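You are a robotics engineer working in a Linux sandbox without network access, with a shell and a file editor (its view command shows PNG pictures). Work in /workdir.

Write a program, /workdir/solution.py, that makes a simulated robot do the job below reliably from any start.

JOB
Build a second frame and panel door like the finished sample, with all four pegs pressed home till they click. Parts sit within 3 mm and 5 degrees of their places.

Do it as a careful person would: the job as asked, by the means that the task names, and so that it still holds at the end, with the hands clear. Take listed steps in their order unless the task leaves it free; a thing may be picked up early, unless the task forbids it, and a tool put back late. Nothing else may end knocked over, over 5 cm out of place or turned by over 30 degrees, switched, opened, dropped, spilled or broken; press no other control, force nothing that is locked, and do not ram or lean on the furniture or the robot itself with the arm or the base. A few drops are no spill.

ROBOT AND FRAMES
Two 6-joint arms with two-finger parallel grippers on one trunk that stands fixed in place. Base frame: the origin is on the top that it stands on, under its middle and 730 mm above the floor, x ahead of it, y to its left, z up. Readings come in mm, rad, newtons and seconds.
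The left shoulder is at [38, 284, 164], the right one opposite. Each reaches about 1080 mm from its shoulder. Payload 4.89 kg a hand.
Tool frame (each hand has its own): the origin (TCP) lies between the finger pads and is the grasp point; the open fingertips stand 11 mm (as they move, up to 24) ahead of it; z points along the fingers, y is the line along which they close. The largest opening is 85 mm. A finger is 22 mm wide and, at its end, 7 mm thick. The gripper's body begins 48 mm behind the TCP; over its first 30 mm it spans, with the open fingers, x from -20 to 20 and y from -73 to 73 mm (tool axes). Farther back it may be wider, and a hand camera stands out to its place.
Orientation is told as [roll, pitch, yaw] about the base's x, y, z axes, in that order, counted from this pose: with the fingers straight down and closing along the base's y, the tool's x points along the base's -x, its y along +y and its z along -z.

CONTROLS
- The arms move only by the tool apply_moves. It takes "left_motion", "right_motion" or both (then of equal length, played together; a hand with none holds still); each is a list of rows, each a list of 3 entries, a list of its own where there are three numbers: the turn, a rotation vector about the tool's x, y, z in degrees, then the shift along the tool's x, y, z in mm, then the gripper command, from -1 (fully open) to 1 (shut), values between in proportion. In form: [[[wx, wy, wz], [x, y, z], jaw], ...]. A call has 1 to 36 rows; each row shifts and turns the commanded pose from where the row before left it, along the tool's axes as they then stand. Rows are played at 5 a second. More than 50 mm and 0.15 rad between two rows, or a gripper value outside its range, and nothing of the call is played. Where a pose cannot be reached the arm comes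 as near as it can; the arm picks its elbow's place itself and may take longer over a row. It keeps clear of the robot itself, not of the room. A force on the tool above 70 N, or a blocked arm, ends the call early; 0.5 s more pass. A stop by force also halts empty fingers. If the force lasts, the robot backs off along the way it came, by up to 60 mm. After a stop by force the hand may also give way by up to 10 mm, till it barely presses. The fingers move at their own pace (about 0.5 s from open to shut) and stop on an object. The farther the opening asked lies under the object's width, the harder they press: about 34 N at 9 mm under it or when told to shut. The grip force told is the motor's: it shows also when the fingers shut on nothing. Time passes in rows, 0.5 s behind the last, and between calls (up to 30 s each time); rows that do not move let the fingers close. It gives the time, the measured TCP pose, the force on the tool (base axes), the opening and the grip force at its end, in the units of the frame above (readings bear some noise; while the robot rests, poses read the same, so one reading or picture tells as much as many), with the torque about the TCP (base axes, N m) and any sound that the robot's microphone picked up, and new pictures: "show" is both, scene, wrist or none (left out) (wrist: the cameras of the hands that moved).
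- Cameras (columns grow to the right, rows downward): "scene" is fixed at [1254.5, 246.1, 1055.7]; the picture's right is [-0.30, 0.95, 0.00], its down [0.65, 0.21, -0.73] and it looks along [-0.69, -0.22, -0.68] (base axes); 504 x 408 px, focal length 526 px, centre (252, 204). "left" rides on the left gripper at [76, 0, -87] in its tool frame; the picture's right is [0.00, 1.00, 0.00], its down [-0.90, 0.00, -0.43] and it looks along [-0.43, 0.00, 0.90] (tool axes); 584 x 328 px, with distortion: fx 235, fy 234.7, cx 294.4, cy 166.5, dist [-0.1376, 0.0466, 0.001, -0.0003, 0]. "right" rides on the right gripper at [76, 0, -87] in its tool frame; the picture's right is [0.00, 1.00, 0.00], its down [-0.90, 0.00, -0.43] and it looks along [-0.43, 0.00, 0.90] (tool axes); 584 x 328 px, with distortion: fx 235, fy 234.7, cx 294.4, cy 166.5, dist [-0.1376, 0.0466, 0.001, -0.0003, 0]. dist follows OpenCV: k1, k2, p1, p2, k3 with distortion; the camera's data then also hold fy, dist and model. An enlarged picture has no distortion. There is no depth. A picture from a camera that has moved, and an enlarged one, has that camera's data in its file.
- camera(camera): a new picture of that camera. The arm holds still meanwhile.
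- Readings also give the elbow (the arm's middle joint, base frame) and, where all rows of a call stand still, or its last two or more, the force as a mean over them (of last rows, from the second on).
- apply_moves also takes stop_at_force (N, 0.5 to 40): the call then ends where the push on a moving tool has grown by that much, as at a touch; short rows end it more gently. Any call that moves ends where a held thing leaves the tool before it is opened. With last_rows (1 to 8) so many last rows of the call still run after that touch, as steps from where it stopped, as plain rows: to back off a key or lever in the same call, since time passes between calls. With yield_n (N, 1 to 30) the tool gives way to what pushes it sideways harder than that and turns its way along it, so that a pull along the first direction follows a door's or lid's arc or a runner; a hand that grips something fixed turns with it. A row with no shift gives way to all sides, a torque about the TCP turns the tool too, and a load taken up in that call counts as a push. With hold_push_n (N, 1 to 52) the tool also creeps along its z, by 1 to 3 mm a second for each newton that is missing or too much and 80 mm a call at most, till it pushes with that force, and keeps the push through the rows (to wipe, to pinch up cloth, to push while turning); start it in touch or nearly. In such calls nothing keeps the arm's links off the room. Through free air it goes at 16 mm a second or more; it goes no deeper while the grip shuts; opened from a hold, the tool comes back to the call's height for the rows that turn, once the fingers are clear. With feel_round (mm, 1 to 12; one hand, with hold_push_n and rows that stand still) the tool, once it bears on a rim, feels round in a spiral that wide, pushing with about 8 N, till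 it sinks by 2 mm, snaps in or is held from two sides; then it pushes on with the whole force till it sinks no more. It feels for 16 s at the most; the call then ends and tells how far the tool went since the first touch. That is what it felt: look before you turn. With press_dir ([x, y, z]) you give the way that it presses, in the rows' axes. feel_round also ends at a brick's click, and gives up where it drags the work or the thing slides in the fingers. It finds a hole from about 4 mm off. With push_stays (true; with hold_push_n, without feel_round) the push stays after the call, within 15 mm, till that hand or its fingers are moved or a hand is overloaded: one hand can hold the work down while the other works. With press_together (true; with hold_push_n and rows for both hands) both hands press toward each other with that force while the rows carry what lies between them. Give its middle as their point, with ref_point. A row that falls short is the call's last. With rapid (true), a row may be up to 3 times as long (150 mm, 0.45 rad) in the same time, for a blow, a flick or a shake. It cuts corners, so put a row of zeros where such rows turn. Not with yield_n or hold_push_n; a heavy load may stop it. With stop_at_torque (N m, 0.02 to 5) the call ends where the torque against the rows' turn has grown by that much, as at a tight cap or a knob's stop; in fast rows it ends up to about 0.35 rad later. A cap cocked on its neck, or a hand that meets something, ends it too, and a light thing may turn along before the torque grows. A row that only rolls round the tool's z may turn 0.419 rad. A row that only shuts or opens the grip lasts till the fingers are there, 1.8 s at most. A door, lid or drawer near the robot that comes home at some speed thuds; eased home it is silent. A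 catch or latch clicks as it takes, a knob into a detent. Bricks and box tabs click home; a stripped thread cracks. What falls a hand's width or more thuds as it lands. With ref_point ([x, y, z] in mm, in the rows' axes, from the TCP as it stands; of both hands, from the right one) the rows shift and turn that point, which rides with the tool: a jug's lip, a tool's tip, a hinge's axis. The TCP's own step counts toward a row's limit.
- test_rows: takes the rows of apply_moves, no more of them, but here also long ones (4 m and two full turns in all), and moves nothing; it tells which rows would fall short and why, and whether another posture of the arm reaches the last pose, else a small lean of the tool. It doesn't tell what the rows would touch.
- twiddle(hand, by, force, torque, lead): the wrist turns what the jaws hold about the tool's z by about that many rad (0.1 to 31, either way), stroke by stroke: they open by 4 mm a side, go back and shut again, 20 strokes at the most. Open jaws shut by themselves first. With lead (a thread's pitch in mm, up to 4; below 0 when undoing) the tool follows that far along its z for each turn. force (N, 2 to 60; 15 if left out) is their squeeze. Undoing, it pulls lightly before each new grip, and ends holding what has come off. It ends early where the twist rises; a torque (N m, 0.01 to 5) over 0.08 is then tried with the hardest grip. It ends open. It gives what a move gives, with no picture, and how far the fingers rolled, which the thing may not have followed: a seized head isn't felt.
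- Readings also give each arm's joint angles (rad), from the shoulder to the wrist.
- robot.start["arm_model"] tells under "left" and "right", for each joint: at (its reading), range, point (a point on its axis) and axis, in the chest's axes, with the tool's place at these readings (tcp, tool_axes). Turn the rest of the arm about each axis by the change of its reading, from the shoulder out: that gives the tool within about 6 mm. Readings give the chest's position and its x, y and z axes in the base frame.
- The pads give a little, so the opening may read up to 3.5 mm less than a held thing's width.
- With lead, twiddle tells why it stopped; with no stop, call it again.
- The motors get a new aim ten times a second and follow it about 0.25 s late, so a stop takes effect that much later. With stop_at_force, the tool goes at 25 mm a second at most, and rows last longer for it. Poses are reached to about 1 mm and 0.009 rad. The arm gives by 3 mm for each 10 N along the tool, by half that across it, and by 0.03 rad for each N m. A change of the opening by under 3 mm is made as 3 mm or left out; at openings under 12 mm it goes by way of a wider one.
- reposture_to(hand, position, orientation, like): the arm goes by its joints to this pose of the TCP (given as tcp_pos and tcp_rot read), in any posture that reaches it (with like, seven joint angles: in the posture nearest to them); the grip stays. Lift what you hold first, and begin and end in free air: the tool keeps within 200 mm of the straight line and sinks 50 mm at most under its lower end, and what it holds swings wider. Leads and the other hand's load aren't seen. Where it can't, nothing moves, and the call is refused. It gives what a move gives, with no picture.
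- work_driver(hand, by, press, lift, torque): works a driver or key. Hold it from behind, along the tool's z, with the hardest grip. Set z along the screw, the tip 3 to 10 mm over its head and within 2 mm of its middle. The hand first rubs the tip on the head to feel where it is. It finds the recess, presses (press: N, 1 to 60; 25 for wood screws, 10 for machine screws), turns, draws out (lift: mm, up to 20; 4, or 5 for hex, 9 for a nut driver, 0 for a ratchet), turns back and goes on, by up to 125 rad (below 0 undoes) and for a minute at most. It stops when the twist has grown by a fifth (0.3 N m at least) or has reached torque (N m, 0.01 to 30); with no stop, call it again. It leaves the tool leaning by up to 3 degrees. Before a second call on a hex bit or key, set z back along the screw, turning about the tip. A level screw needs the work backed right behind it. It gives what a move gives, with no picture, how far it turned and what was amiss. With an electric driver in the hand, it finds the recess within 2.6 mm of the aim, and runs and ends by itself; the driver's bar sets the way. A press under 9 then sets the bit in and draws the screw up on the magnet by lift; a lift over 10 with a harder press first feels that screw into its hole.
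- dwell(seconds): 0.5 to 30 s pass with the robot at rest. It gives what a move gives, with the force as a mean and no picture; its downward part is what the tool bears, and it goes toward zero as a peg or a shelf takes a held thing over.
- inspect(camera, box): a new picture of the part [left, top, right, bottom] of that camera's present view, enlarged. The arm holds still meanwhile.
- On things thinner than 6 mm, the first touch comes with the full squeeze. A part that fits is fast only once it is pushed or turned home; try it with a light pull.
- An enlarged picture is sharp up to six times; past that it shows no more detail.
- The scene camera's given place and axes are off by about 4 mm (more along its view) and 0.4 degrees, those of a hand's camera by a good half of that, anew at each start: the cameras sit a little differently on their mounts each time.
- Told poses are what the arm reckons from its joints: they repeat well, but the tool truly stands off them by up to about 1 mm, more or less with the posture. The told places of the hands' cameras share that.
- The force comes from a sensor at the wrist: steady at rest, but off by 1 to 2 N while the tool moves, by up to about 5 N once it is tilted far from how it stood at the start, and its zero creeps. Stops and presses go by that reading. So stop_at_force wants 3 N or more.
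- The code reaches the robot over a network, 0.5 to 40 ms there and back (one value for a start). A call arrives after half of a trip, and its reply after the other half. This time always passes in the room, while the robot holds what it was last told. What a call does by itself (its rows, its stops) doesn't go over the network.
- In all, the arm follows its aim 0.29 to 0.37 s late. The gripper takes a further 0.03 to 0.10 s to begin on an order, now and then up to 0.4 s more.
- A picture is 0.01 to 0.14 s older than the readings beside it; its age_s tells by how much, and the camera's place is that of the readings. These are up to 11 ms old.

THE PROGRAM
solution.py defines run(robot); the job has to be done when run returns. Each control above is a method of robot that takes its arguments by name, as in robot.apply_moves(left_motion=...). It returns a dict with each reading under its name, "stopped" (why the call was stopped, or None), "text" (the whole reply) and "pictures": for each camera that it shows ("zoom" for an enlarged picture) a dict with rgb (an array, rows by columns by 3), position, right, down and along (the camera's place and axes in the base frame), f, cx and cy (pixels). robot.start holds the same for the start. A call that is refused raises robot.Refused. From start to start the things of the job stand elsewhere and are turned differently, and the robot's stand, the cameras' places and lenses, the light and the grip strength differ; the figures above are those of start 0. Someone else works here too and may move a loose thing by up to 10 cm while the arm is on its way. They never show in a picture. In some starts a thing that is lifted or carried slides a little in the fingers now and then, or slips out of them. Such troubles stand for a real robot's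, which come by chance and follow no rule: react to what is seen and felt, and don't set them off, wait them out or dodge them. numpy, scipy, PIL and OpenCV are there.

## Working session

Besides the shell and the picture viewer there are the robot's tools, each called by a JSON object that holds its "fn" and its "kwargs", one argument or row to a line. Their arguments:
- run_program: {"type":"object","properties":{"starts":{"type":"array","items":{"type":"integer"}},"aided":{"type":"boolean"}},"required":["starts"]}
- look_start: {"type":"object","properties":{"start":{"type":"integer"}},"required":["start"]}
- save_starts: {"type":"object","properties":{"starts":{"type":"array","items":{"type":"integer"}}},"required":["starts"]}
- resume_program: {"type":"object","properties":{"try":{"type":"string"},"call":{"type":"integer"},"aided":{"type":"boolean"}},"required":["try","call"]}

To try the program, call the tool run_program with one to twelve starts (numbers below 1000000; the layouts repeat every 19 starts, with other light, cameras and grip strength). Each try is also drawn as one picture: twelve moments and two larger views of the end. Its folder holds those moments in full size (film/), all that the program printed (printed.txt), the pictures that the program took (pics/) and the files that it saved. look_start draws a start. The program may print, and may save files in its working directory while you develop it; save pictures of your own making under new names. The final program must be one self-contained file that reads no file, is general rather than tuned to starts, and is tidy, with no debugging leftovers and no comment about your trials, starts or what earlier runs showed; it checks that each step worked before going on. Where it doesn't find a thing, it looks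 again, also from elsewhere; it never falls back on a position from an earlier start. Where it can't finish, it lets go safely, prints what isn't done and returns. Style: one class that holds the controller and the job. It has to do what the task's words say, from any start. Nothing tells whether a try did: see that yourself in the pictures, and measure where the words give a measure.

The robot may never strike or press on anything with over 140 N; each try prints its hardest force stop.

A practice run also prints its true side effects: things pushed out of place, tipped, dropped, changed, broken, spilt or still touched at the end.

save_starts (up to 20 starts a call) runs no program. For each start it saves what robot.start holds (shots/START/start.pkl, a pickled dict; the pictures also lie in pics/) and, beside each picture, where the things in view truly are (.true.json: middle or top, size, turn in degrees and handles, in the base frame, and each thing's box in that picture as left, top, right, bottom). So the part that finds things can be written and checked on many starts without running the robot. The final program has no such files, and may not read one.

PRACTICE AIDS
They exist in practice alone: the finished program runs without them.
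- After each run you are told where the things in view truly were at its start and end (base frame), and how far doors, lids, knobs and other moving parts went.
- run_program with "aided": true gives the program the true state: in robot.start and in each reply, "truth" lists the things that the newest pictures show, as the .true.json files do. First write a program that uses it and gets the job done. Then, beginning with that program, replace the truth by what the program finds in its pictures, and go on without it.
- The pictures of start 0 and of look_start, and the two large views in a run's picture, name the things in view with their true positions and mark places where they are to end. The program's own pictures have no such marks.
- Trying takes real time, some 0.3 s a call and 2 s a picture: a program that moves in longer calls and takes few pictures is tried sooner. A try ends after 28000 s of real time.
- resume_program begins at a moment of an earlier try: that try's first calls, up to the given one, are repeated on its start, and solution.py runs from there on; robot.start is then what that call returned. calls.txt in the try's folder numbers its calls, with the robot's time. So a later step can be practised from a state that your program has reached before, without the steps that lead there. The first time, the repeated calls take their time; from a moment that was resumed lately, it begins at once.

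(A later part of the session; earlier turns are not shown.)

```bash
cd /workdir && ls && wc -l src/*.py && cat src/00_head.py src/10_geom.py && cat dev/mk.sh dev/hooks.py
```

```text
__pycache__
dev
pics
runs
shots
solution.py
src
start0
   84 src/00_head.py
  103 src/10_geom.py
  380 src/20_vision.py
  232 src/30_arm.py
  188 src/40_scene.py
  237 src/50_handle.py
  308 src/60_job.py
 1532 total
"""Builds a frame and panel door from loose parts, against the fence of the parts board.

One stile goes to the fence, three rails and two panels slide into it, the other stile closes the
frame, and four pegs are stood in the holes and pressed till they click. Things are found by
matching their edges in the pictures of the hand cameras.

Lengths are in mm, angles in degrees and forces in N, in the robot's base frame.
A part's own frame has x along its length, y across it (a single groove faces +y) and z up.
A peg's x runs from its head to its tip. A step that goes wrong raises RuntimeError.
"""
import itertools
import math
from types import SimpleNamespace

import cv2
import numpy as np
from scipy.spatial.transform import Rotation

HANDS = ("left", "right")
SIDE = {"left": 1, "right": -1}
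UP = np.array([0.0, 0.0, 1.0])
FINGERS_DOWN = np.diag([-1.0, 1.0, -1.0])

BOARD_TOP = 11.0
PART_MID = 22.0
PART_TOP = 33.0
CLEAR_HEIGHT = 95.0     # a TCP this high passes over everything on the board, also with a load
ELBOW_LIMIT = -120.0    # the elbows stay ahead of this x, off the window behind the robot
TABLE = (np.array([350.0, 0.0]), (290, 760))    # middle and reach of the area that is searched

# Each kind is a union of boxes about its middle (the jaws take the first), with holes (x, y, z of
# the rim), its colour, and the height of its middle when it lies on the board.
KINDS = {
    "stile": dict(boxes=[(272, 45, 22)], holes=[(-113.5, 8.5, 11), (113.5, 8.5, 11)], tint="pine", mid=PART_MID),
    "wide rail": dict(boxes=[(138, 45, 22), (194, 27, 6)], holes=[(-83, 0, 3), (83, 0, 3)], tint="pine", mid=PART_MID),
    "narrow rail": dict(boxes=[(138, 40, 22), (194, 22, 6)], holes=[], tint="pine", mid=PART_MID),
    "panel": dict(boxes=[(117, 50, 22), (152, 85, 6)], holes=[], tint="red", mid=PART_MID),
    "peg": dict(boxes=[(33, 10, 10)], holes=[], tint="dark", mid=15.4),
    "sample": dict(boxes=[(272, 228, 22)], holes=[], tint="pine", mid=PART_MID),
    "block": dict(boxes=[(150, 36, 18)], holes=[(x, 0, 9) for x in (-54, -18, 18, 54)], tint="white", mid=20.0),
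    "fence": dict(boxes=[(262, 15, 5)], holes=[], tint="white", mid=13.5),
    "board": dict(boxes=[(350, 1060, 11)], holes=[], tint="blue", mid=5.5),
}
WOODEN = ("stile", "wide rail", "narrow rail", "panel")
HOLE_RADIUS = 4.3
PEG_PROFILE = [(-16.5, 4.0), (-14.8, 5.0), (-4.5, 5.0), (-4.49, 4.0), (13.3, 4.0), (16.5, 2.4)]  # x, radius
FENCE_OFFSET = -48.0    # of the fence from the board's middle, along the board's y

# The door in the first stile's frame: kind, x, y, the headings that fit, how far out a part is laid
# down, and how far out it still is when the jaws let go and the fingertips push it on.
SLOTS = {
    "near rail": ("wide rail", -113.5, 91.5, (-90,), 37.0, 0.0),
    "far rail": ("wide rail", 113.5, 91.5, (90,), 37.0, 0.0),
    "middle rail": ("narrow rail", 0.0, 91.5, (90, -90), 37.0, 0.0),
    "near panel": ("panel", -55.5, 91.5, (90, -90), 181.0, 42.0),
    "far panel": ("panel", 55.5, 91.5, (90, -90), 181.0, 42.0),
    "second stile": ("stile", 0.0, 183.0, (180,), 37.0, 13.0),
}
PEG_HOLES = list(itertools.product(("first stile", "second stile"), (0, 1)))


class DoorBuilder:
    """Drives the two arms, one at a time, through the job."""

    def __init__(self, robot):
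        self.robot = robot
        self.reply = robot.start
        self.bias = {hand: np.zeros(3) for hand in HANDS}       # true less told place of each tool
        self.mount = {hand: np.zeros(6) for hand in HANDS}      # shift and turn of each camera on its hand
        self.balance = {hand: np.zeros(3, np.float32) for hand in HANDS}
        self.aim = {hand: self.pose(hand) for hand in HANDS}
        self.jaw = {hand: 85.0 for hand in HANDS}
        self.lens = {hand: self.lens_of(hand, robot.start["pictures"][hand]) for hand in HANDS}
        self.base = {hand: np.add(robot.start["chest position"], robot.start["arm_model"][hand]["point"][0])
                     for hand in HANDS}
        self.edge_tables = {}
        self.parked = set()
        self.hand = "right"         # the one at work
        self.load = None            # what it holds
        self.things = []
        self.board = self.fence = None
        self.door = {}              # the parts that are in place, by slot
        self.pegged = set()

    # ------------------------------------------------------------------ geometry

    @staticmethod
    def turned(yaw, pitch=0.0):
        """The rotation by pitch about y, then by yaw about z."""
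        cy, sy = math.cos(math.radians(yaw)), math.sin(math.radians(yaw))
        cp, sp = math.cos(math.radians(pitch)), math.sin(math.radians(pitch))
        return np.array([[cy * cp, -sy, cy * sp], [sy * cp, cy, sy * sp], [-sp, 0.0, cp]])

    @staticmethod
    def wrap(angle, period=360.0):
        return (angle + period / 2) % period - period / 2

    @staticmethod
    def unit(vectors):
        return vectors / np.maximum(np.linalg.norm(vectors, axis=-1, keepdims=True), 1e-9)

    @staticmethod
    def angle_between(first, second):
        """The angle of the turn from one rotation to another."""
        return math.degrees(math.acos(min(1.0, max(-1.0, (np.sum(first * second) - 1) / 2))))

    @staticmethod
    def heading(part):
        return math.degrees(math.atan2(part.rot[1, 0], part.rot[0, 0]))

    @staticmethod
    def new_part(kind, pos, rot):
        return SimpleNamespace(kind=kind, pos=np.array(pos, float), rot=rot.copy(), support=0.0,
                               fitted=False, sided=kind != "wide rail")

    def part_at(self, kind, xy, yaw):
        """A part of this kind lying flat on the board."""
        return self.new_part(kind, [xy[0], xy[1], KINDS[kind]["mid"]], self.turned(yaw))

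    def beside(self, datum, kind, x, y, yaw):
        """A flat part whose place and heading are given in the frame of another."""
        return self.part_at(kind, datum.pos + datum.rot @ [x, y, 0], self.heading(datum) + yaw)

    def copy(self, part):
        return self.new_part(part.kind, part.pos, part.rot)

    @staticmethod
    def is_flat(part):
        return part.rot[2, 2] > 0.9998 and abs(part.pos[2] - KINDS[part.kind]["mid"]) < 2

    @staticmethod
    def boxes(parts):
        """(middle, axes, half sizes) of every box of these parts."""
        return [(p.pos, p.rot, np.array(size) / 2) for p in parts for size in KINDS[p.kind]["boxes"]]

    @staticmethod
    def corners(box):
        middle, rot, half = box
        return middle + (np.array(list(itertools.product((-1, 1), repeat=3))) * half) @ rot.T

    def extent(self, parts):
        return np.vstack([self.corners(box) for box in self.boxes(parts)])

    def footprint(self, part):
        """Points that cover a part's middle plane."""
        grids = [np.stack(np.meshgrid(np.linspace(-length / 2, length / 2, length // 8 + 2),
                                      np.linspace(-width / 2, width / 2, width // 8 + 2), 0.0), -1).reshape(-1, 3)
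                 for length, width, _ in KINDS[part.kind]["boxes"]]
        return part.pos + np.vstack(grids) @ part.rot.T

    @staticmethod
    def distance(points, boxes):
        """How far each point is from the nearest box; below zero inside one."""
        nearest = np.full(points.shape[:-1], 1e3)
        for middle, rot, half in boxes:
            beyond = np.abs((points - middle) @ rot) - half
            gap = np.linalg.norm(np.maximum(beyond, 0), axis=-1) + np.minimum(beyond.max(-1), 0)
            nearest = np.minimum(nearest, gap)
        return nearest

    @staticmethod
    def hidden(points, eye, boxes):
        """Which points a box hides from the eye."""
        covered = np.zeros(len(points), bool)
        for middle, rot, half in boxes:
            start = (eye - middle) @ rot
            ray = (points - eye) @ rot
            ray[np.abs(ray) < 1e-9] = 1e-9
            a, b = (-half - start) / ray, (half - start) / ray
            enter, leave = np.minimum(a, b).max(1), np.maximum(a, b).min(1)
            covered |= (enter < leave) & (enter < 1) & (leave > 0)
        return covered

    @staticmethod
    def fingertip(opening):
        """How far the fingertips stand ahead of the TCP at this opening."""
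        return math.sqrt(57.15 ** 2 - (opening / 2 - 5.2) ** 2) - 33.0

    def gripper_boxes(self, pos, rot, opening):
        """The pads, the links behind them and the gripper's body, for a hand at this pose."""
        tip, inner = self.fingertip(opening), opening / 2
        spans = [((-20, -40, -78), (20, 40, -48))]
        for side in (-1, 1):
            spans += [((-11, side * inner, tip - 38), (11, side * (inner + 7.5), tip)),
                      ((-13, side * inner, tip - 45), (13, side * (inner + 14), tip - 27)),
                      ((-19, side * max(inner - 6, 2), -60), (19, side * (inner + 31), tip - 40))]
        return [(pos + rot @ np.add(a, b) / 2, rot, np.abs(np.subtract(a, b)) / 2) for a, b in spans]
#!/bin/bash
# dev/mk.sh [state.pkl] : builds solution.py with the dev hooks
cd /workdir
cat src/*.py dev/hooks.py > solution.py
if [ -n "$1" ]; then python3 - "$1" >> solution.py <<'P'
import sys,base64,re
f=sys.argv[1]; print('STATE=(%d,%r)'%(int(re.findall(r'state(\d+)',f)[0]),base64.b64encode(open(f,'rb').read())))
P
sed -i 's/^        self.hand = "left"$/        if not hasattr(self,"resumed"): self.hand = "left"; self.use("right")/; /^        self.use("right")$/d; s/lost, setbacks = True, 0/lost, setbacks = not hasattr(self,"resumed"), 0/' solution.py
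fi
python3 -m py_compile solution.py


# ---------------------------------------------------------------- DEV HOOKS
import pickle as _pk, time as _time, traceback as _tb, io as _io, base64 as _b64, os as _os
_D=SimpleNamespace(n=0,calls=0,depth=0,t0=_time.time(),log=None,truth={},b=None)
def _log(*a):
    if _D.log is None: _D.log=open('log.txt','w')
    print('%4d %5.0f'%(_D.calls,_time.time()-_D.t0),'  '*_D.depth,*a,file=_D.log,flush=True)
def _f(x):
    if isinstance(x,SimpleNamespace):
        if hasattr(x,'kind'):
            tl=math.degrees(math.acos(max(-1,min(1,x.rot[2,2]))))
            return '<%s %.1f %.1f %.1f y%.1f%s s%.2f>'%(x.kind,*x.pos,DoorBuilder.heading(x),' t%.1f'%(-math.degrees(math.asin(x.rot[2,0])) if x.kind=='peg' else tl) if tl>.3 else '',x.support)
        if hasattr(x,'grasp'): return '<plan %s g%s w%s wide%s rel%s c%.1f>'%(x.hand,_f(x.grasp.pos),x.grasp.width,x.wide,x.release,x.cost)
        if hasattr(x,'told_eye'): return '<v%d f%.0f>'%(getattr(x,'n',-1),x.f)
        return '<ns>'
    if isinstance(x,np.ndarray):
        if x.shape==(3,3): return 'R(%.1f,%.1f)'%(math.degrees(math.atan2(-x[0,1],x[1,1])),math.degrees(math.atan2(x[2,0],-x[2,2])))
        return '['+' '.join('%.1f'%v for v in x)+']' if x.ndim==1 and len(x)<7 else 'A%s'%(x.shape,)
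    if isinstance(x,float): return '%.2f'%x
    if isinstance(x,(list,tuple)): return '('+' '.join(_f(v) for v in x[:5])+')'
    if callable(x): return 'fn'
    return str(x)
def _wrap(name,pre=True,post=None):
    fn=getattr(DoorBuilder,name)
    def w(self,*a,**k):
        if pre: _log(name,*map(_f,a),*['%s=%s'%(q,_f(v)) for q,v in k.items()])
        _D.depth+=1
        try: r=fn(self,*a,**k)
        except RuntimeError as e:
            if not getattr(e,'seen',0): e.seen=1; _log('!!',e)
            raise
        finally: _D.depth-=1
        if post: post(self,r,*a,**k)
        return r
    setattr(DoorBuilder,name,w)
def _state(self,name):
    d={k:v for k,v in self.__dict__.items() if k not in('robot','edge_tables','reply')}
    _pk.dump(d,open(name,'wb'))
def _snap(self,r,*a,**k):
    _D.n+=1; r.n=_D.n
    _pk.dump(dict(pic=_D.pic,hand=self.hand,pose=self.pose(self.hand),opening=self.opening(),things=self.things,mount=self.mount,bias=self.bias,balance=self.balance,truth=_D.pt),open('v%03d.pkl'%_D.n,'wb'))
    _log('snap',_D.n,self.hand,'eye',_f(r.eye),'f%.0f'%r.f)
def _feel(self,r,*a,**k):
    h=self.hand; _log('feel',_f(a[0]),a[1],'->',r,*map(_f,self.pose(h)),'F',self.reply[h+'_wrist_force'])
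def _truth(p):
    nm={'stile':'stile','wide rail':'wide','narrow rail':'narrow','panel':'raised','peg':'dark peg'}.get(p.kind,'?')
    c=[t for t in _D.pt or [] if nm in t['name']]
    if not c: return ''
    t=min(c,key=lambda t:np.linalg.norm(t['centre']-p.pos)); return 'TRUE %s y%s t%s'%(t['centre'],t['yaw'],t['tilt'])
for _n in 'calibrate search_pegs relocate take bring_over carry put_aside make_room clear_pegs slide shove fit_part stand_peg press_peg let_go park inspect_door'.split(): _wrap(_n)
_wrap('snap',False,_snap); _wrap('feel',False,_feel)
_wrap('survey',True,lambda s,r:[_log(' ',_f(t),_truth(t)) for t in s.things])
_wrap('calibrate',False,lambda s,r,*a:_log('mount',s.hand,np.round(s.mount[s.hand][:3],2),np.round(np.degrees(s.mount[s.hand][3:]),3)))
_wrap('approach',False,lambda s,r,*a:_log('approach',_f(r),*map(_f,s.aim[s.hand])))
_wrap('confirm',False,lambda s,r,p:_log('confirm',r,_f(p),_truth(p)))
_wrap('examine_peg',True,lambda s,r,p,*a:_log('examined',_f(p),_truth(p)))
_wrap('relocate',False,lambda s,r,p:_log('relocated',_f(p),_truth(p)))
_wrap('find_groove',True,lambda s,r,p:_log('groove',p.sided,_f(p),_truth(p)))
_wrap('groove_contrast',False,lambda s,r,*a:_log('contrast',_f(r)))
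_wrap('check_load',False,lambda s,r,p:_log('load slid',_f(float(r)),_f(p.grasp.pos),_f(p.grasp.rot)))
_wrap('set_jaw',False,lambda s,r,w:_log('jaw',_f(float(w)),s.opening(),'F',s.reply[s.hand+'_wrist_force']))
_wrap('trim',False,lambda s,r,p,R:_log('trim err',_f(s.pose(s.hand)[0]-p),_f(s.angle_between(s.pose(s.hand)[1],R))))
_wrap('inspect_door',False,lambda s,r:_log('door',_f(s.fence),*['%s:%s'%(k,_f(s.misfit(p,k)) if k!='first stile' else _f(p)) for k,p in s.door.items()]))
_wrap('unobstructed',False,lambda s,r,p:r or _log('obstructed',_D.text[:300]))
_wrap('travel',False,lambda s,r,h,p,R,**k:r or _log('no travel',h,_f(p),_f(R)))
_wrap('choose',False,lambda s,r,*a:_log('choose',_f(r)))
_ns=DoorBuilder.next_step
def _next(self):
    _state(self,'state%04d.pkl'%_D.calls); _log('=== STEP, state saved')
    return _ns(self)
DoorBuilder.next_step=_next
class _Spy:
    def __init__(s,r): s.r=r; s.start=r.start; s.Refused=r.Refused
    def __getattr__(s,name):
        def call(**k):
            r=getattr(s.r,name)(**k); _D.calls+=1; _D.text=r['text']
            if name=='inspect': _D.pic=r['pictures']['zoom']; _D.pt=r.get('truth')
            if name=='apply_moves':
                ex=[l[:200] for l in r['text'].split('\n') if l.strip() and not l.startswith(('left_','right_','chest','t:','left j','right j'))]
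                if ex or 'hold_push_n' in k: _log('  robot:',ex,*([r[_D.b.hand+'_tcp_pos'],r[_D.b.hand+'_wrist_force']] if 'hold_push_n' in k else []))
            return r
        return call
def run(robot):
    spy=_Spy(robot); _D.pt=None
    try:
        if 'arm_model' in robot.start and 'STATE' not in globals():
            b=_D.b=DoorBuilder(spy)
        else:
            b=_D.b=DoorBuilder.__new__(DoorBuilder); b.__dict__.update(_pk.loads(_b64.b64decode(STATE[1])))
            b.robot=spy; b.edge_tables={}; b.reply=robot.dwell(seconds=.5); _D.calls=STATE[0]+1; b.resumed=True
        _main(b)
    except Exception:
        _log(_tb.format_exc()); print(_tb.format_exc()[-900:])
    print('real %.0f s, calls %d, pics %d'%(_time.time()-_D.t0,_D.calls,_D.n))
def _main(b): b.build()
```

```bash
cd /workdir && cat src/20_vision.py
```

```text
    # ------------------------------------------------------------------ pictures

    def make_view(self, hand, picture, pos, rot, opening):
        """Wraps an enlarged picture: colour balanced on the blue board, with the gripper masked."""
        rgb = cv2.GaussianBlur(picture["rgb"].astype(np.float32), (0, 0), 0.8)
        log = np.log(rgb + 6)
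        blue = log[..., 2] - log[..., 0] > 0.2
        if blue.mean() > 0.2 and picture["f"] < 400:
            r, g, b = np.median(log[blue][::7], axis=0)
            self.balance[hand] = np.array([g - r - 0.24, 0.0, g - b + 0.22], np.float32)
        told = np.array([picture["right"], picture["down"], picture["along"]], float)
        view = SimpleNamespace(hand=hand, rgb=rgb, log=log + self.balance[hand], f=picture["f"],
                               centre=np.array([picture["cx"], picture["cy"]]) - 0.5,
                               told_eye=np.array(picture["position"], float) + self.bias[hand],
                               told_axes=Rotation.from_matrix(told).as_matrix(),
                               clear=np.ones(rgb.shape[:2], np.uint8))
        self.remount(view)
        margin = 1.0 if self.mount[hand].any() else 3.0
        for middle, axes, half in self.gripper_boxes(pos, rot, opening):
            self.fill(view.clear, view, self.corners((middle, axes, half + margin)), 0)
        return view

    def remount(self, view):
        """Applies the measured error of the camera's mount to the place that the robot told."""
        shift, turn = np.split(self.mount[view.hand], 2)
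        view.eye = view.told_eye + shift @ view.told_axes
        view.axes = Rotation.from_rotvec(turn).as_matrix().T @ view.told_axes

    @staticmethod
    def project(view, points):
        local = (points - view.eye) @ view.axes.T
        return view.f * local[..., :2] / np.maximum(local[..., 2:], 1.0) + view.centre

    def rays(self, view, pixels):
        flat = (pixels - view.centre) / view.f
        return self.unit(np.concatenate([flat, np.ones_like(flat[..., :1])], -1) @ view.axes)

    def on_plane(self, view, pixels, height):
        ray = self.rays(view, np.asarray(pixels, float))
        return view.eye + ray * (height - view.eye[2]) / np.minimum(ray[..., 2:], -0.01)

    @staticmethod
    def sample(image, pixels):
        pixels = pixels.astype(np.float32)
        if pixels.ndim == 2:
            return cv2.remap(image, pixels[None], None, cv2.INTER_LINEAR)[0]
        return cv2.remap(image, pixels, None, cv2.INTER_LINEAR)

    def fill(self, image, view, points, value):
        """Paints the convex outline of these points."""
        outline = np.clip(self.project(view, points), -8000, 8000)
        cv2.fillConvexPoly(image, cv2.convexHull(np.round(outline).astype(np.int32)), value)

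    def visible(self, view, points, others):
        """Which points lie in the picture, behind neither the gripper nor one of these things."""
        pixels = self.project(view, points)
        inside = np.all((pixels > 4) & (pixels < np.array(view.clear.shape[::-1]) - 5), axis=1)
        return inside & (self.sample(view.clear, pixels) > 0) & ~self.hidden(points, view.eye, self.boxes(others))

    @staticmethod
    def tinted(log, tint):
        """Where log colours have this tint, and a level that is higher inside such a thing than round it."""
        red, warm = log[..., 0] - log[..., 1], log[..., 0] - log[..., 2]
        if tint == "red":
            return red > 0.31, 1.5 * red
        if tint == "white":
            return (warm > -0.15) & (warm < 0.29), log[..., 2]
        if tint == "blue":
            return warm < -0.2, -warm
        return (warm > 0.14) & (red < 0.33), log[..., 0]

    # ------------------------------------------------------------------ matching edges

    def edge_table(self, kind):
        """Points along the edges of a kind, with their direction and the two faces that meet there."""
        if kind not in self.edge_tables:
            rows, axes = [], np.eye(3)
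            for size in KINDS[kind]["boxes"]:
                for i, j, k in ((0, 1, 2), (1, 0, 2)):
                    count = int(min(size[i] / 2.5, 30 + size[i] / 12))
                    for a, b in itertools.product((-1, 1), repeat=2):
                        base = (a * axes[j] + b * axes[k]) * size / 2
                        for t in np.linspace(3 - size[i] / 2, size[i] / 2 - 3, count):
                            rows.append((base + t * axes[i], axes[i], a * axes[j], b * axes[k], size))
            for hole in KINDS[kind]["holes"]:
                for angle in range(15, 360, 30):
                    ring = self.turned(angle)
                    rows.append((hole + HOLE_RADIUS * ring[:, 0], ring[:, 1], UP, UP, (99, 99, 99)))
            self.edge_tables[kind] = [np.array(column, float) for column in zip(*rows)]
        return self.edge_tables[kind]

    def box_outline(self, kind, eye, focal):
        """The edges that a part shows to an eye in its own frame, but for those that nearly coincide."""
        points, along, first, second, size = self.edge_table(kind)
        sight = eye - points
        scale = focal / np.sum(sight ** 2, 1)
        narrowest = np.minimum(np.sum(first * sight, 1) * np.sum(np.abs(second) * size, 1),
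                               np.sum(second * sight, 1) * np.sum(np.abs(first) * size, 1)) * scale
        outward = first + second
        own = [(np.zeros(3), np.eye(3), np.array(box) / 2) for box in KINDS[kind]["boxes"]]
        keep = ((narrowest <= 0) | (narrowest > 4)) & ~self.hidden(points + 0.05 * outward, eye, own)
        return points[keep], along[keep], outward[keep] * [1, 1, 0.2]

    def peg_outline(self, eye):
        """A peg's outline, seen from an eye in its own frame."""
        axis, slant = np.array([1.0, 0.0, 0.0]), self.unit(eye)[0]
        side = self.unit(np.cross(axis, eye))
        front = np.cross(side, axis)
        stations, radii = np.array(PEG_PROFILE).T
        rows = []
        for x in np.r_[np.linspace(-14, -5.5, 8), np.linspace(-1.5, 12.5, 11), 14.2, 15.4]:
            for way in (side, -side):
                rows.append((x * axis + np.interp(x, stations, radii) * way, axis - 0.5 * way * (x > 13.3), way))
        for end in (-1, 1):
            x, radius = PEG_PROFILE[np.argmax(end * stations * math.sqrt(1 - slant ** 2) + radii * abs(slant))]
            for angle in np.linspace(-0.8, 0.8, 8):
                spoke = math.copysign(math.cos(angle), -end * slant) * front + math.sin(angle) * side
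                rows.append((x * axis + radius * spoke, np.cross(axis, spoke), end * axis))
        points, along, outward = (np.array(column) for column in zip(*rows))
        return points, self.unit(along), 0.3 * outward

    def edge_hits(self, part, view, others, reach):
        """Looks across each visible edge for the step in colour nearest to it, up to reach mm away.

        Gives the model's points, the normals of the planes of sight through the steps, each point's
        distance from its plane, how clear each step is, and whether its edge runs lengthwise.
        """
        eye = (view.eye - part.pos) @ part.rot
        edges = self.peg_outline(eye) if part.kind == "peg" else self.box_outline(part.kind, eye, view.f)
        points, along, outward = (column @ part.rot.T for column in edges)
        points = points + part.pos
        near = [p for p in others if p is not part and p.kind != "board" and np.linalg.norm(p.pos - part.pos) < 600]
        keep = self.visible(view, points + outward, near)
        if keep.sum() < 4:
            return np.zeros((0, 3)), np.zeros((0, 3)), np.zeros(0), np.zeros(0), np.zeros(0, bool)
        points, along = points[keep], along[keep]
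        pixels = self.project(view, points)
        tangent = self.unit(self.project(view, points + along) - pixels)
        across = tangent[:, ::-1] * [1, -1]
        width = max(reach * view.f / np.median((points - view.eye) @ view.axes[2]), 2.0)
        steps = np.arange(-math.ceil(width) - 2, math.ceil(width) + 3)
        line = pixels[:, None] + steps[None, :, None] * across[:, None]
        profile = sum(self.sample(view.rgb, line + t * tangent[:, None]) for t in (-1.5, 0, 1.5)) / 3
        level = profile.mean(axis=(1, 2))[:, None] + 25
        slope = np.linalg.norm(profile[:, 2:] - profile[:, :-2], axis=2) / level
        before, here, after = slope[:, :-2], slope[:, 1:-1], slope[:, 2:]
        merit = np.sqrt(here) * ((here >= before) & (here > after)) * np.exp(-0.7 * (steps[2:-2] / width) ** 2)
        merit *= self.sample(view.clear, line[:, 2:-2]) > 0
        pick = np.arange(len(points)), merit.argmax(1)
        bend = np.minimum(before[pick] - 2 * here[pick] + after[pick], -1e-6)
        offset = steps[2:-2][pick[1]] + np.clip(0.5 * (before[pick] - after[pick]) / bend, -0.5, 0.5)
        normals = self.unit(np.cross(self.rays(view, pixels + offset[:, None] * across), along))
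        clear = np.clip((here[pick] - 0.03) / 0.07, 0, 1) * (merit[pick] > 0)
        return points, normals, np.sum(normals * (points - view.eye), 1), clear, np.abs(along @ part.rot[:, 0]) > 0.99

    def fit(self, parts, views, others=(), reaches=(5, 3, 2, 1.2, 1.2), free=False, hand=None):
        """Moves the parts (and, if a hand is named, its camera's mount) till their edges match the views.

        Parts keep their height and tilt unless they are free. Each one's support becomes the share of
        its visible edges that match, with more weight on the worse of the lengthwise and crosswise ones.
        """
        scene = list(parts) + list(others)
        moved = np.zeros((len(parts), 6))
        size = 6 * len(parts) + 6
        for reach in reaches:
            system, pull = np.zeros((size, size)), np.zeros(size)
            for n, part in enumerate(parts):
                own = np.r_[6 * n:6 * n + 6, size - 6:size]
                agree, shown = np.zeros(2), np.zeros(2)
                for view in views:
                    points, normals, gaps, clear, lengthwise = self.edge_hits(part, view, scene, reach)
                    weight = clear / (1 + (gaps / (0.35 * reach)) ** 2) ** 2
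                    slopes = np.hstack([normals, np.cross(points - part.pos, normals), -normals @ view.axes.T,
                                        -np.cross(points - view.eye, normals) @ view.axes.T])
                    system[np.ix_(own, own)] += slopes.T @ (slopes * weight[:, None])
                    pull[own] -= slopes.T @ (gaps * weight)
                    grain = np.linalg.norm(part.pos - view.eye) / view.f
                    agree += np.bincount(lengthwise, clear * (np.abs(gaps) < max(0.6, 1.3 * grain)), 2)
                    shown += np.bincount(lengthwise, minlength=2)
                overall = agree.sum() / max(shown.sum(), 20)
                part.support = (overall + np.min((agree + 4 * overall) / (shown + 4))) / 2
                turning = 0.05 * max(KINDS[part.kind]["boxes"][-1]) ** 2
                stiff = np.array([0.2, 0.2, 0.3, 100, 100, turning] if free else [0.3, 0.3, 1e6, 1e10, 1e10, turning])
                system[own[:6], own[:6]] += stiff
                pull[own[:6]] -= stiff * moved[n] * (0.1 if free else 1)
            loose = np.array([0.3] * 3 + [1e5] * 3) if hand else np.full(6, 1e14)
            system[-6:, -6:] += np.diag(loose)
            if hand:
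                pull[-6:] -= loose * self.mount[hand]
            step = np.linalg.solve(system, pull).reshape(-1, 6)
            moved += step[:-1]
            for part, change in zip(parts, step):
                part.pos = part.pos + change[:3]
                part.rot = Rotation.from_rotvec(change[3:]).as_matrix() @ part.rot
            if hand:
                self.mount[hand] = self.mount[hand] + step[-1]
                for view in views:
                    self.remount(view)
        return parts[0]

    # ------------------------------------------------------------------ finding parts

    def outline_maps(self, views, tint, height, middle, reach, cell):
        """Seen from above at this height: the inward flow over a tint's edges, and where the tint lies."""
        xs, ys = (np.arange(-(r // cell), r // cell + 1) * cell + m for m, r in zip(middle, reach))
        grid = np.stack(np.broadcast_arrays(xs[None], ys[:, None], height), -1)
        total = np.zeros((3,) + grid.shape[:2], np.float32)
        count = np.zeros(grid.shape[:2], np.float32)
        for view in views:
            pixels = self.project(view, grid)
            seen = cv2.erode(self.sample(view.clear, pixels), np.ones((5, 5), np.uint8)).astype(np.float32)
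            inside, level = self.tinted(self.sample(view.log, pixels), tint)
            slope = np.array(np.gradient(cv2.GaussianBlur(level, (0, 0), 0.9)))
            slope /= np.maximum(np.hypot(*slope), 0.07)
            total += seen * np.concatenate([slope, inside[None]])
            count += seen
        total /= np.maximum(count, 1)
        flow = -(np.gradient(total[0], axis=0) + np.gradient(total[1], axis=1))
        return cv2.GaussianBlur(flow, (0, 0), 0.7), total[2]

    def candidates(self, views, kind, middle, reach, most):
        """The best places for a flat part of this kind, by how well its outline and colour match."""
        cell, spec = 5.0 if kind == "board" else 2.0, KINDS[kind]
        shapes = spec["boxes"][-1:] if kind == "panel" else spec["boxes"]
        flow, inside = self.outline_maps(views, spec["tint"], spec["mid"] + shapes[0][2] / 2, middle, reach, cell)
        sizes = [(round(length / cell), round(width / cell)) for length, width, _ in shapes]
        perimeter = 2 * (sizes[-1][0] + sizes[0][1])
        centre = (np.array(flow.shape[::-1]) - 1) / 2
        found = []
        for yaw in np.arange(-90, 90, 0.5 if kind == "board" else 2.0):
            warp = cv2.getRotationMatrix2D(centre, yaw, 1.0)
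            span = np.abs(warp[:, :2]) @ centre
            warp[:, 2] += span - centre
            canvas = tuple(int(2 * s) + 1 for s in span)
            turned = cv2.warpAffine(flow, warp, canvas)
            score = sum(cv2.boxFilter(turned, -1, size, normalize=False) for size in sizes)
            if len(sizes) == 2:
                score -= cv2.boxFilter(turned, -1, (sizes[0][0], sizes[1][1]), normalize=False)
            filled = cv2.boxFilter(cv2.warpAffine(inside, warp, canvas), -1, sizes[0])
            score *= np.minimum(filled / {"sample": 0.6, "board": 0.4}.get(kind, 0.9), 1) ** 2 / perimeter
            for _ in range(most):
                _, best, _, spot = cv2.minMaxLoc(score)
                xy = middle + ((np.array(spot) - 0.5 * (1 - np.array(sizes[0]) % 2) - span) @ warp[:, :2]) * cell
                found.append((best, xy, yaw))
                cv2.circle(score, spot, 12, 0.0, -1)
        kept = []
        for best, xy, yaw in sorted(found, key=lambda entry: -entry[0]):
            if best > 0.2 and len(kept) < most and all(np.linalg.norm(xy - p.pos[:2]) > 24 for p in kept):
                kept.append(self.part_at(kind, xy, yaw))
        return kept

    def settle(self, guess, views, others):
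        """The pose of a part near this guess: flat if that explains the views, else tilted."""
        turns = (0, 180) if guess.kind == "stile" else (0,)
        flats = [self.fit([self.part_at(guess.kind, guess.pos, self.heading(guess) + turn)], views, others)
                 for turn in turns]
        best = max(flats, key=lambda part: part.support)
        if best.support < 0.75 and guess.kind in WOODEN:
            tilts = []
            for flat, lean in itertools.product(flats, ((0, 0), (18, 0), (-18, 0), (0, 7), (0, -7))):
                part = self.copy(flat)
                part.rot = flat.rot @ Rotation.from_euler("xy", lean, degrees=True).as_matrix()
                tilts.append(self.fit([part], views, others, (7, 6, 5, 4, 3, 2, 1.5, 1.2, 1.2), free=True))
            leaning = max(tilts, key=lambda part: part.support)
            if leaning.support > best.support + 0.1 and leaning.pos[2] > 8:
                return leaning
        return best

    def overlaps(self, part, others):
        """Whether a good share of this part lies where one of the others is."""
        return np.mean(self.distance(self.footprint(part), self.boxes(others)) < 0) > 0.3

    def find(self, views, kinds, wanted, middle, reach, known):
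        """The best supported parts of these look-alike kinds that do not lie where a known thing is."""
        found = []
        ranked = itertools.zip_longest(*(self.candidates(views, kind, middle, reach, wanted + 6) for kind in kinds))
        for guess in filter(None, itertools.chain(*ranked)):
            if not self.overlaps(guess, list(known) + [part for part in found if part.support > 0.65]):
                fits = [self.settle(self.part_at(kind, guess.pos, self.heading(guess)), views, known) for kind in kinds]
                found.append(max(fits, key=lambda part: part.support))
                if sum(part.support > 0.65 for part in found) >= wanted:
                    break
        kept = []
        for part in sorted(found, key=lambda part: -part.support):
            if part.support > 0.45 and len(kept) < wanted and not self.overlaps(part, list(known) + kept):
                kept.append(part)
        return kept

    def find_fence(self, views, board, others):
        """The white strip that crosses the board near its middle."""
        def whiteness(fence):
            top = self.footprint(fence) * [1, 1, 0] + 16.2 * UP
            logs = [self.sample(view.log, self.project(view, top))[self.visible(view, top, others)] for view in views]
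            white, level = self.tinted(np.vstack(logs), "white")
            return np.sum(white * np.exp(level)) / (len(level) + 100)

        fence = max((self.beside(board, "fence", 0, y, 0) for y in range(-170, 170, 3)), key=whiteness)
        return self.fit([fence], views, others)

    def groove_contrast(self, rail, view, side, others):
        """How sharply a groove's lips show on one side of a rail; None if that side is hidden."""
        along, heights = np.meshgrid(np.linspace(-55, 55, 45), np.arange(-7, 7.1, 0.5))
        local = np.stack([along, np.full_like(along, side * 22.7), heights], -1)
        points = rail.pos + local @ rail.rot.T
        seen = self.visible(view, points.reshape(-1, 3), others).reshape(along.shape)[heights[:, 0] > -5].all(axis=0)
        if seen.sum() < 10:
            return None
        profile = np.median(self.sample(view.log, self.project(view, points))[:, seen].mean(axis=2), axis=1)
        step, middles = np.abs(profile[3:] - profile[:-3]), heights[3:, 0] - 0.75
        return step[np.abs(middles - 3.5) < 2].max() + step[np.abs(middles + 3.5) < 1.5].max()

    # ------------------------------------------------------------------ finding pegs

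    @staticmethod
    def dark_mask(view, depth=0.5):
        """Where a picture has the brown of the pegs, darker than most of it by this log ratio."""
        red, green, blue = np.moveaxis(view.log, -1, 0)
        dark = blue < np.percentile(blue[view.clear > 0], 70) - depth
        return (dark & (np.abs(red - blue - 0.15) < 0.3) & (red - green < 0.3) & (view.clear > 0)).astype(np.uint8)

    def dark_spots(self, view, others):
        """The dark patches of about a peg's size that no known thing explains, the likeliest first."""
        mask = self.dark_mask(view, 0.6)
        for part in others:
            if part.kind in ("sample", "peg"):
                middle, rot, half = self.boxes([part])[0]
                self.fill(mask, view, self.corners((middle, rot, half + [1, 1, 15 if part.kind == "sample" else 1])), 0)
            for hole in KINDS[part.kind]["holes"]:
                self.fill(mask, view, self.corners((part.pos + part.rot @ hole, part.rot, np.array([5.0, 5.0, 0]))), 0)
        scale = view.f / (view.eye[2] - BOARD_TOP)
        brush = cv2.getStructuringElement(cv2.MORPH_ELLIPSE, (2 * max(round(2 * scale), 2) + 1,) * 2)
        count, labels = cv2.connectedComponents(cv2.morphologyEx(mask, cv2.MORPH_OPEN, brush))
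        spots = []
        for label in range(1, count):
            patch = (labels == label).astype(np.uint8)
            points = self.on_plane(view, np.argwhere(patch)[:, ::-1], KINDS["peg"]["mid"])
            area = len(points) / scale ** 2
            if 50 < area < 1200:
                spreads, ways = np.linalg.eigh(np.cov(points[:, :2].T))
                rim = cv2.dilate(patch, brush) > cv2.dilate(patch, None)
                contrast = np.median(view.log[rim, 2]) - np.median(view.log[patch > 0, 2])
                behind = self.hidden(points, view.eye, self.boxes(p for p in others if p.kind in WOODEN)).mean()
                merit = contrast * min(area / 200, 1) * min(11 ** 2 / spreads[1], 1) * (1 - 0.6 * behind)
                spots.append(SimpleNamespace(pos=points.mean(axis=0), eye=view.eye, merit=merit,
                                             yaw=math.degrees(math.atan2(ways[1, 1], ways[0, 1]))))
        return sorted(spots, key=lambda spot: -spot.merit)

    def peg_cover(self, peg, views, others):
        """The share of a peg's visible body that the pictures show dark."""
        rings = [(x, r * math.cos(a), r * math.sin(a)) for x in np.linspace(-15, 14, 14)
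                 for r, a in ((0, 0), (2.5, 0), (2.5, 1.6), (2.5, 3.1), (2.5, 4.7))]
        points = peg.pos + np.array(rings) @ peg.rot.T
        dark = [self.sample(self.dark_mask(view), self.project(view, points))[self.visible(view, points, others)]
                for view in views]
        return np.concatenate(dark).sum() / max(sum(map(len, dark)), 15 * len(views))

    def settle_peg(self, spot, views, others):
        """The pose of the peg that makes this dark patch: lying, leaning or standing. None if there is none."""
        ray = self.unit(spot.pos - spot.eye)
        best = None
        ends = (0, 180)
        stages = [itertools.product((15.4, 4.4), ends, [3], [0]),
                  itertools.product((11.0, 19.0), ends, (-25, 25), [0]),
                  itertools.product((28.0, 40.0), [0], (90, -90), [0]),
                  itertools.product((29.4, 37.4), ends, [3], [0]),
                  itertools.product([15.4], (-25, 0, 25, 155, 180, 205), [3], (-13, 13))]
        for stage in stages:
            for height, turn, slope, shift in stage:
                rot = self.turned(spot.yaw + turn, slope)
                shown = height + (7 if abs(slope) == 90 else 0)
                pos = spot.pos + ray * (shown - spot.pos[2]) / ray[2] + (height - shown) * UP + shift * rot[:, 0]
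                peg = self.fit([self.new_part("peg", pos, rot)], views, others, (5, 4, 3, 2, 1.5, 1, 0.8), free=True)
                peg.rot = self.turned(self.heading(peg), -math.degrees(math.asin(peg.rot[2, 0])))
                peg.support *= self.peg_cover(peg, views, others) ** 2 * (peg.pos[2] > 1)
                if best is None or peg.support > best.support:
                    best = peg
            if best.support > 0.8:
                break
        return best if best.support > 0.45 else None
```

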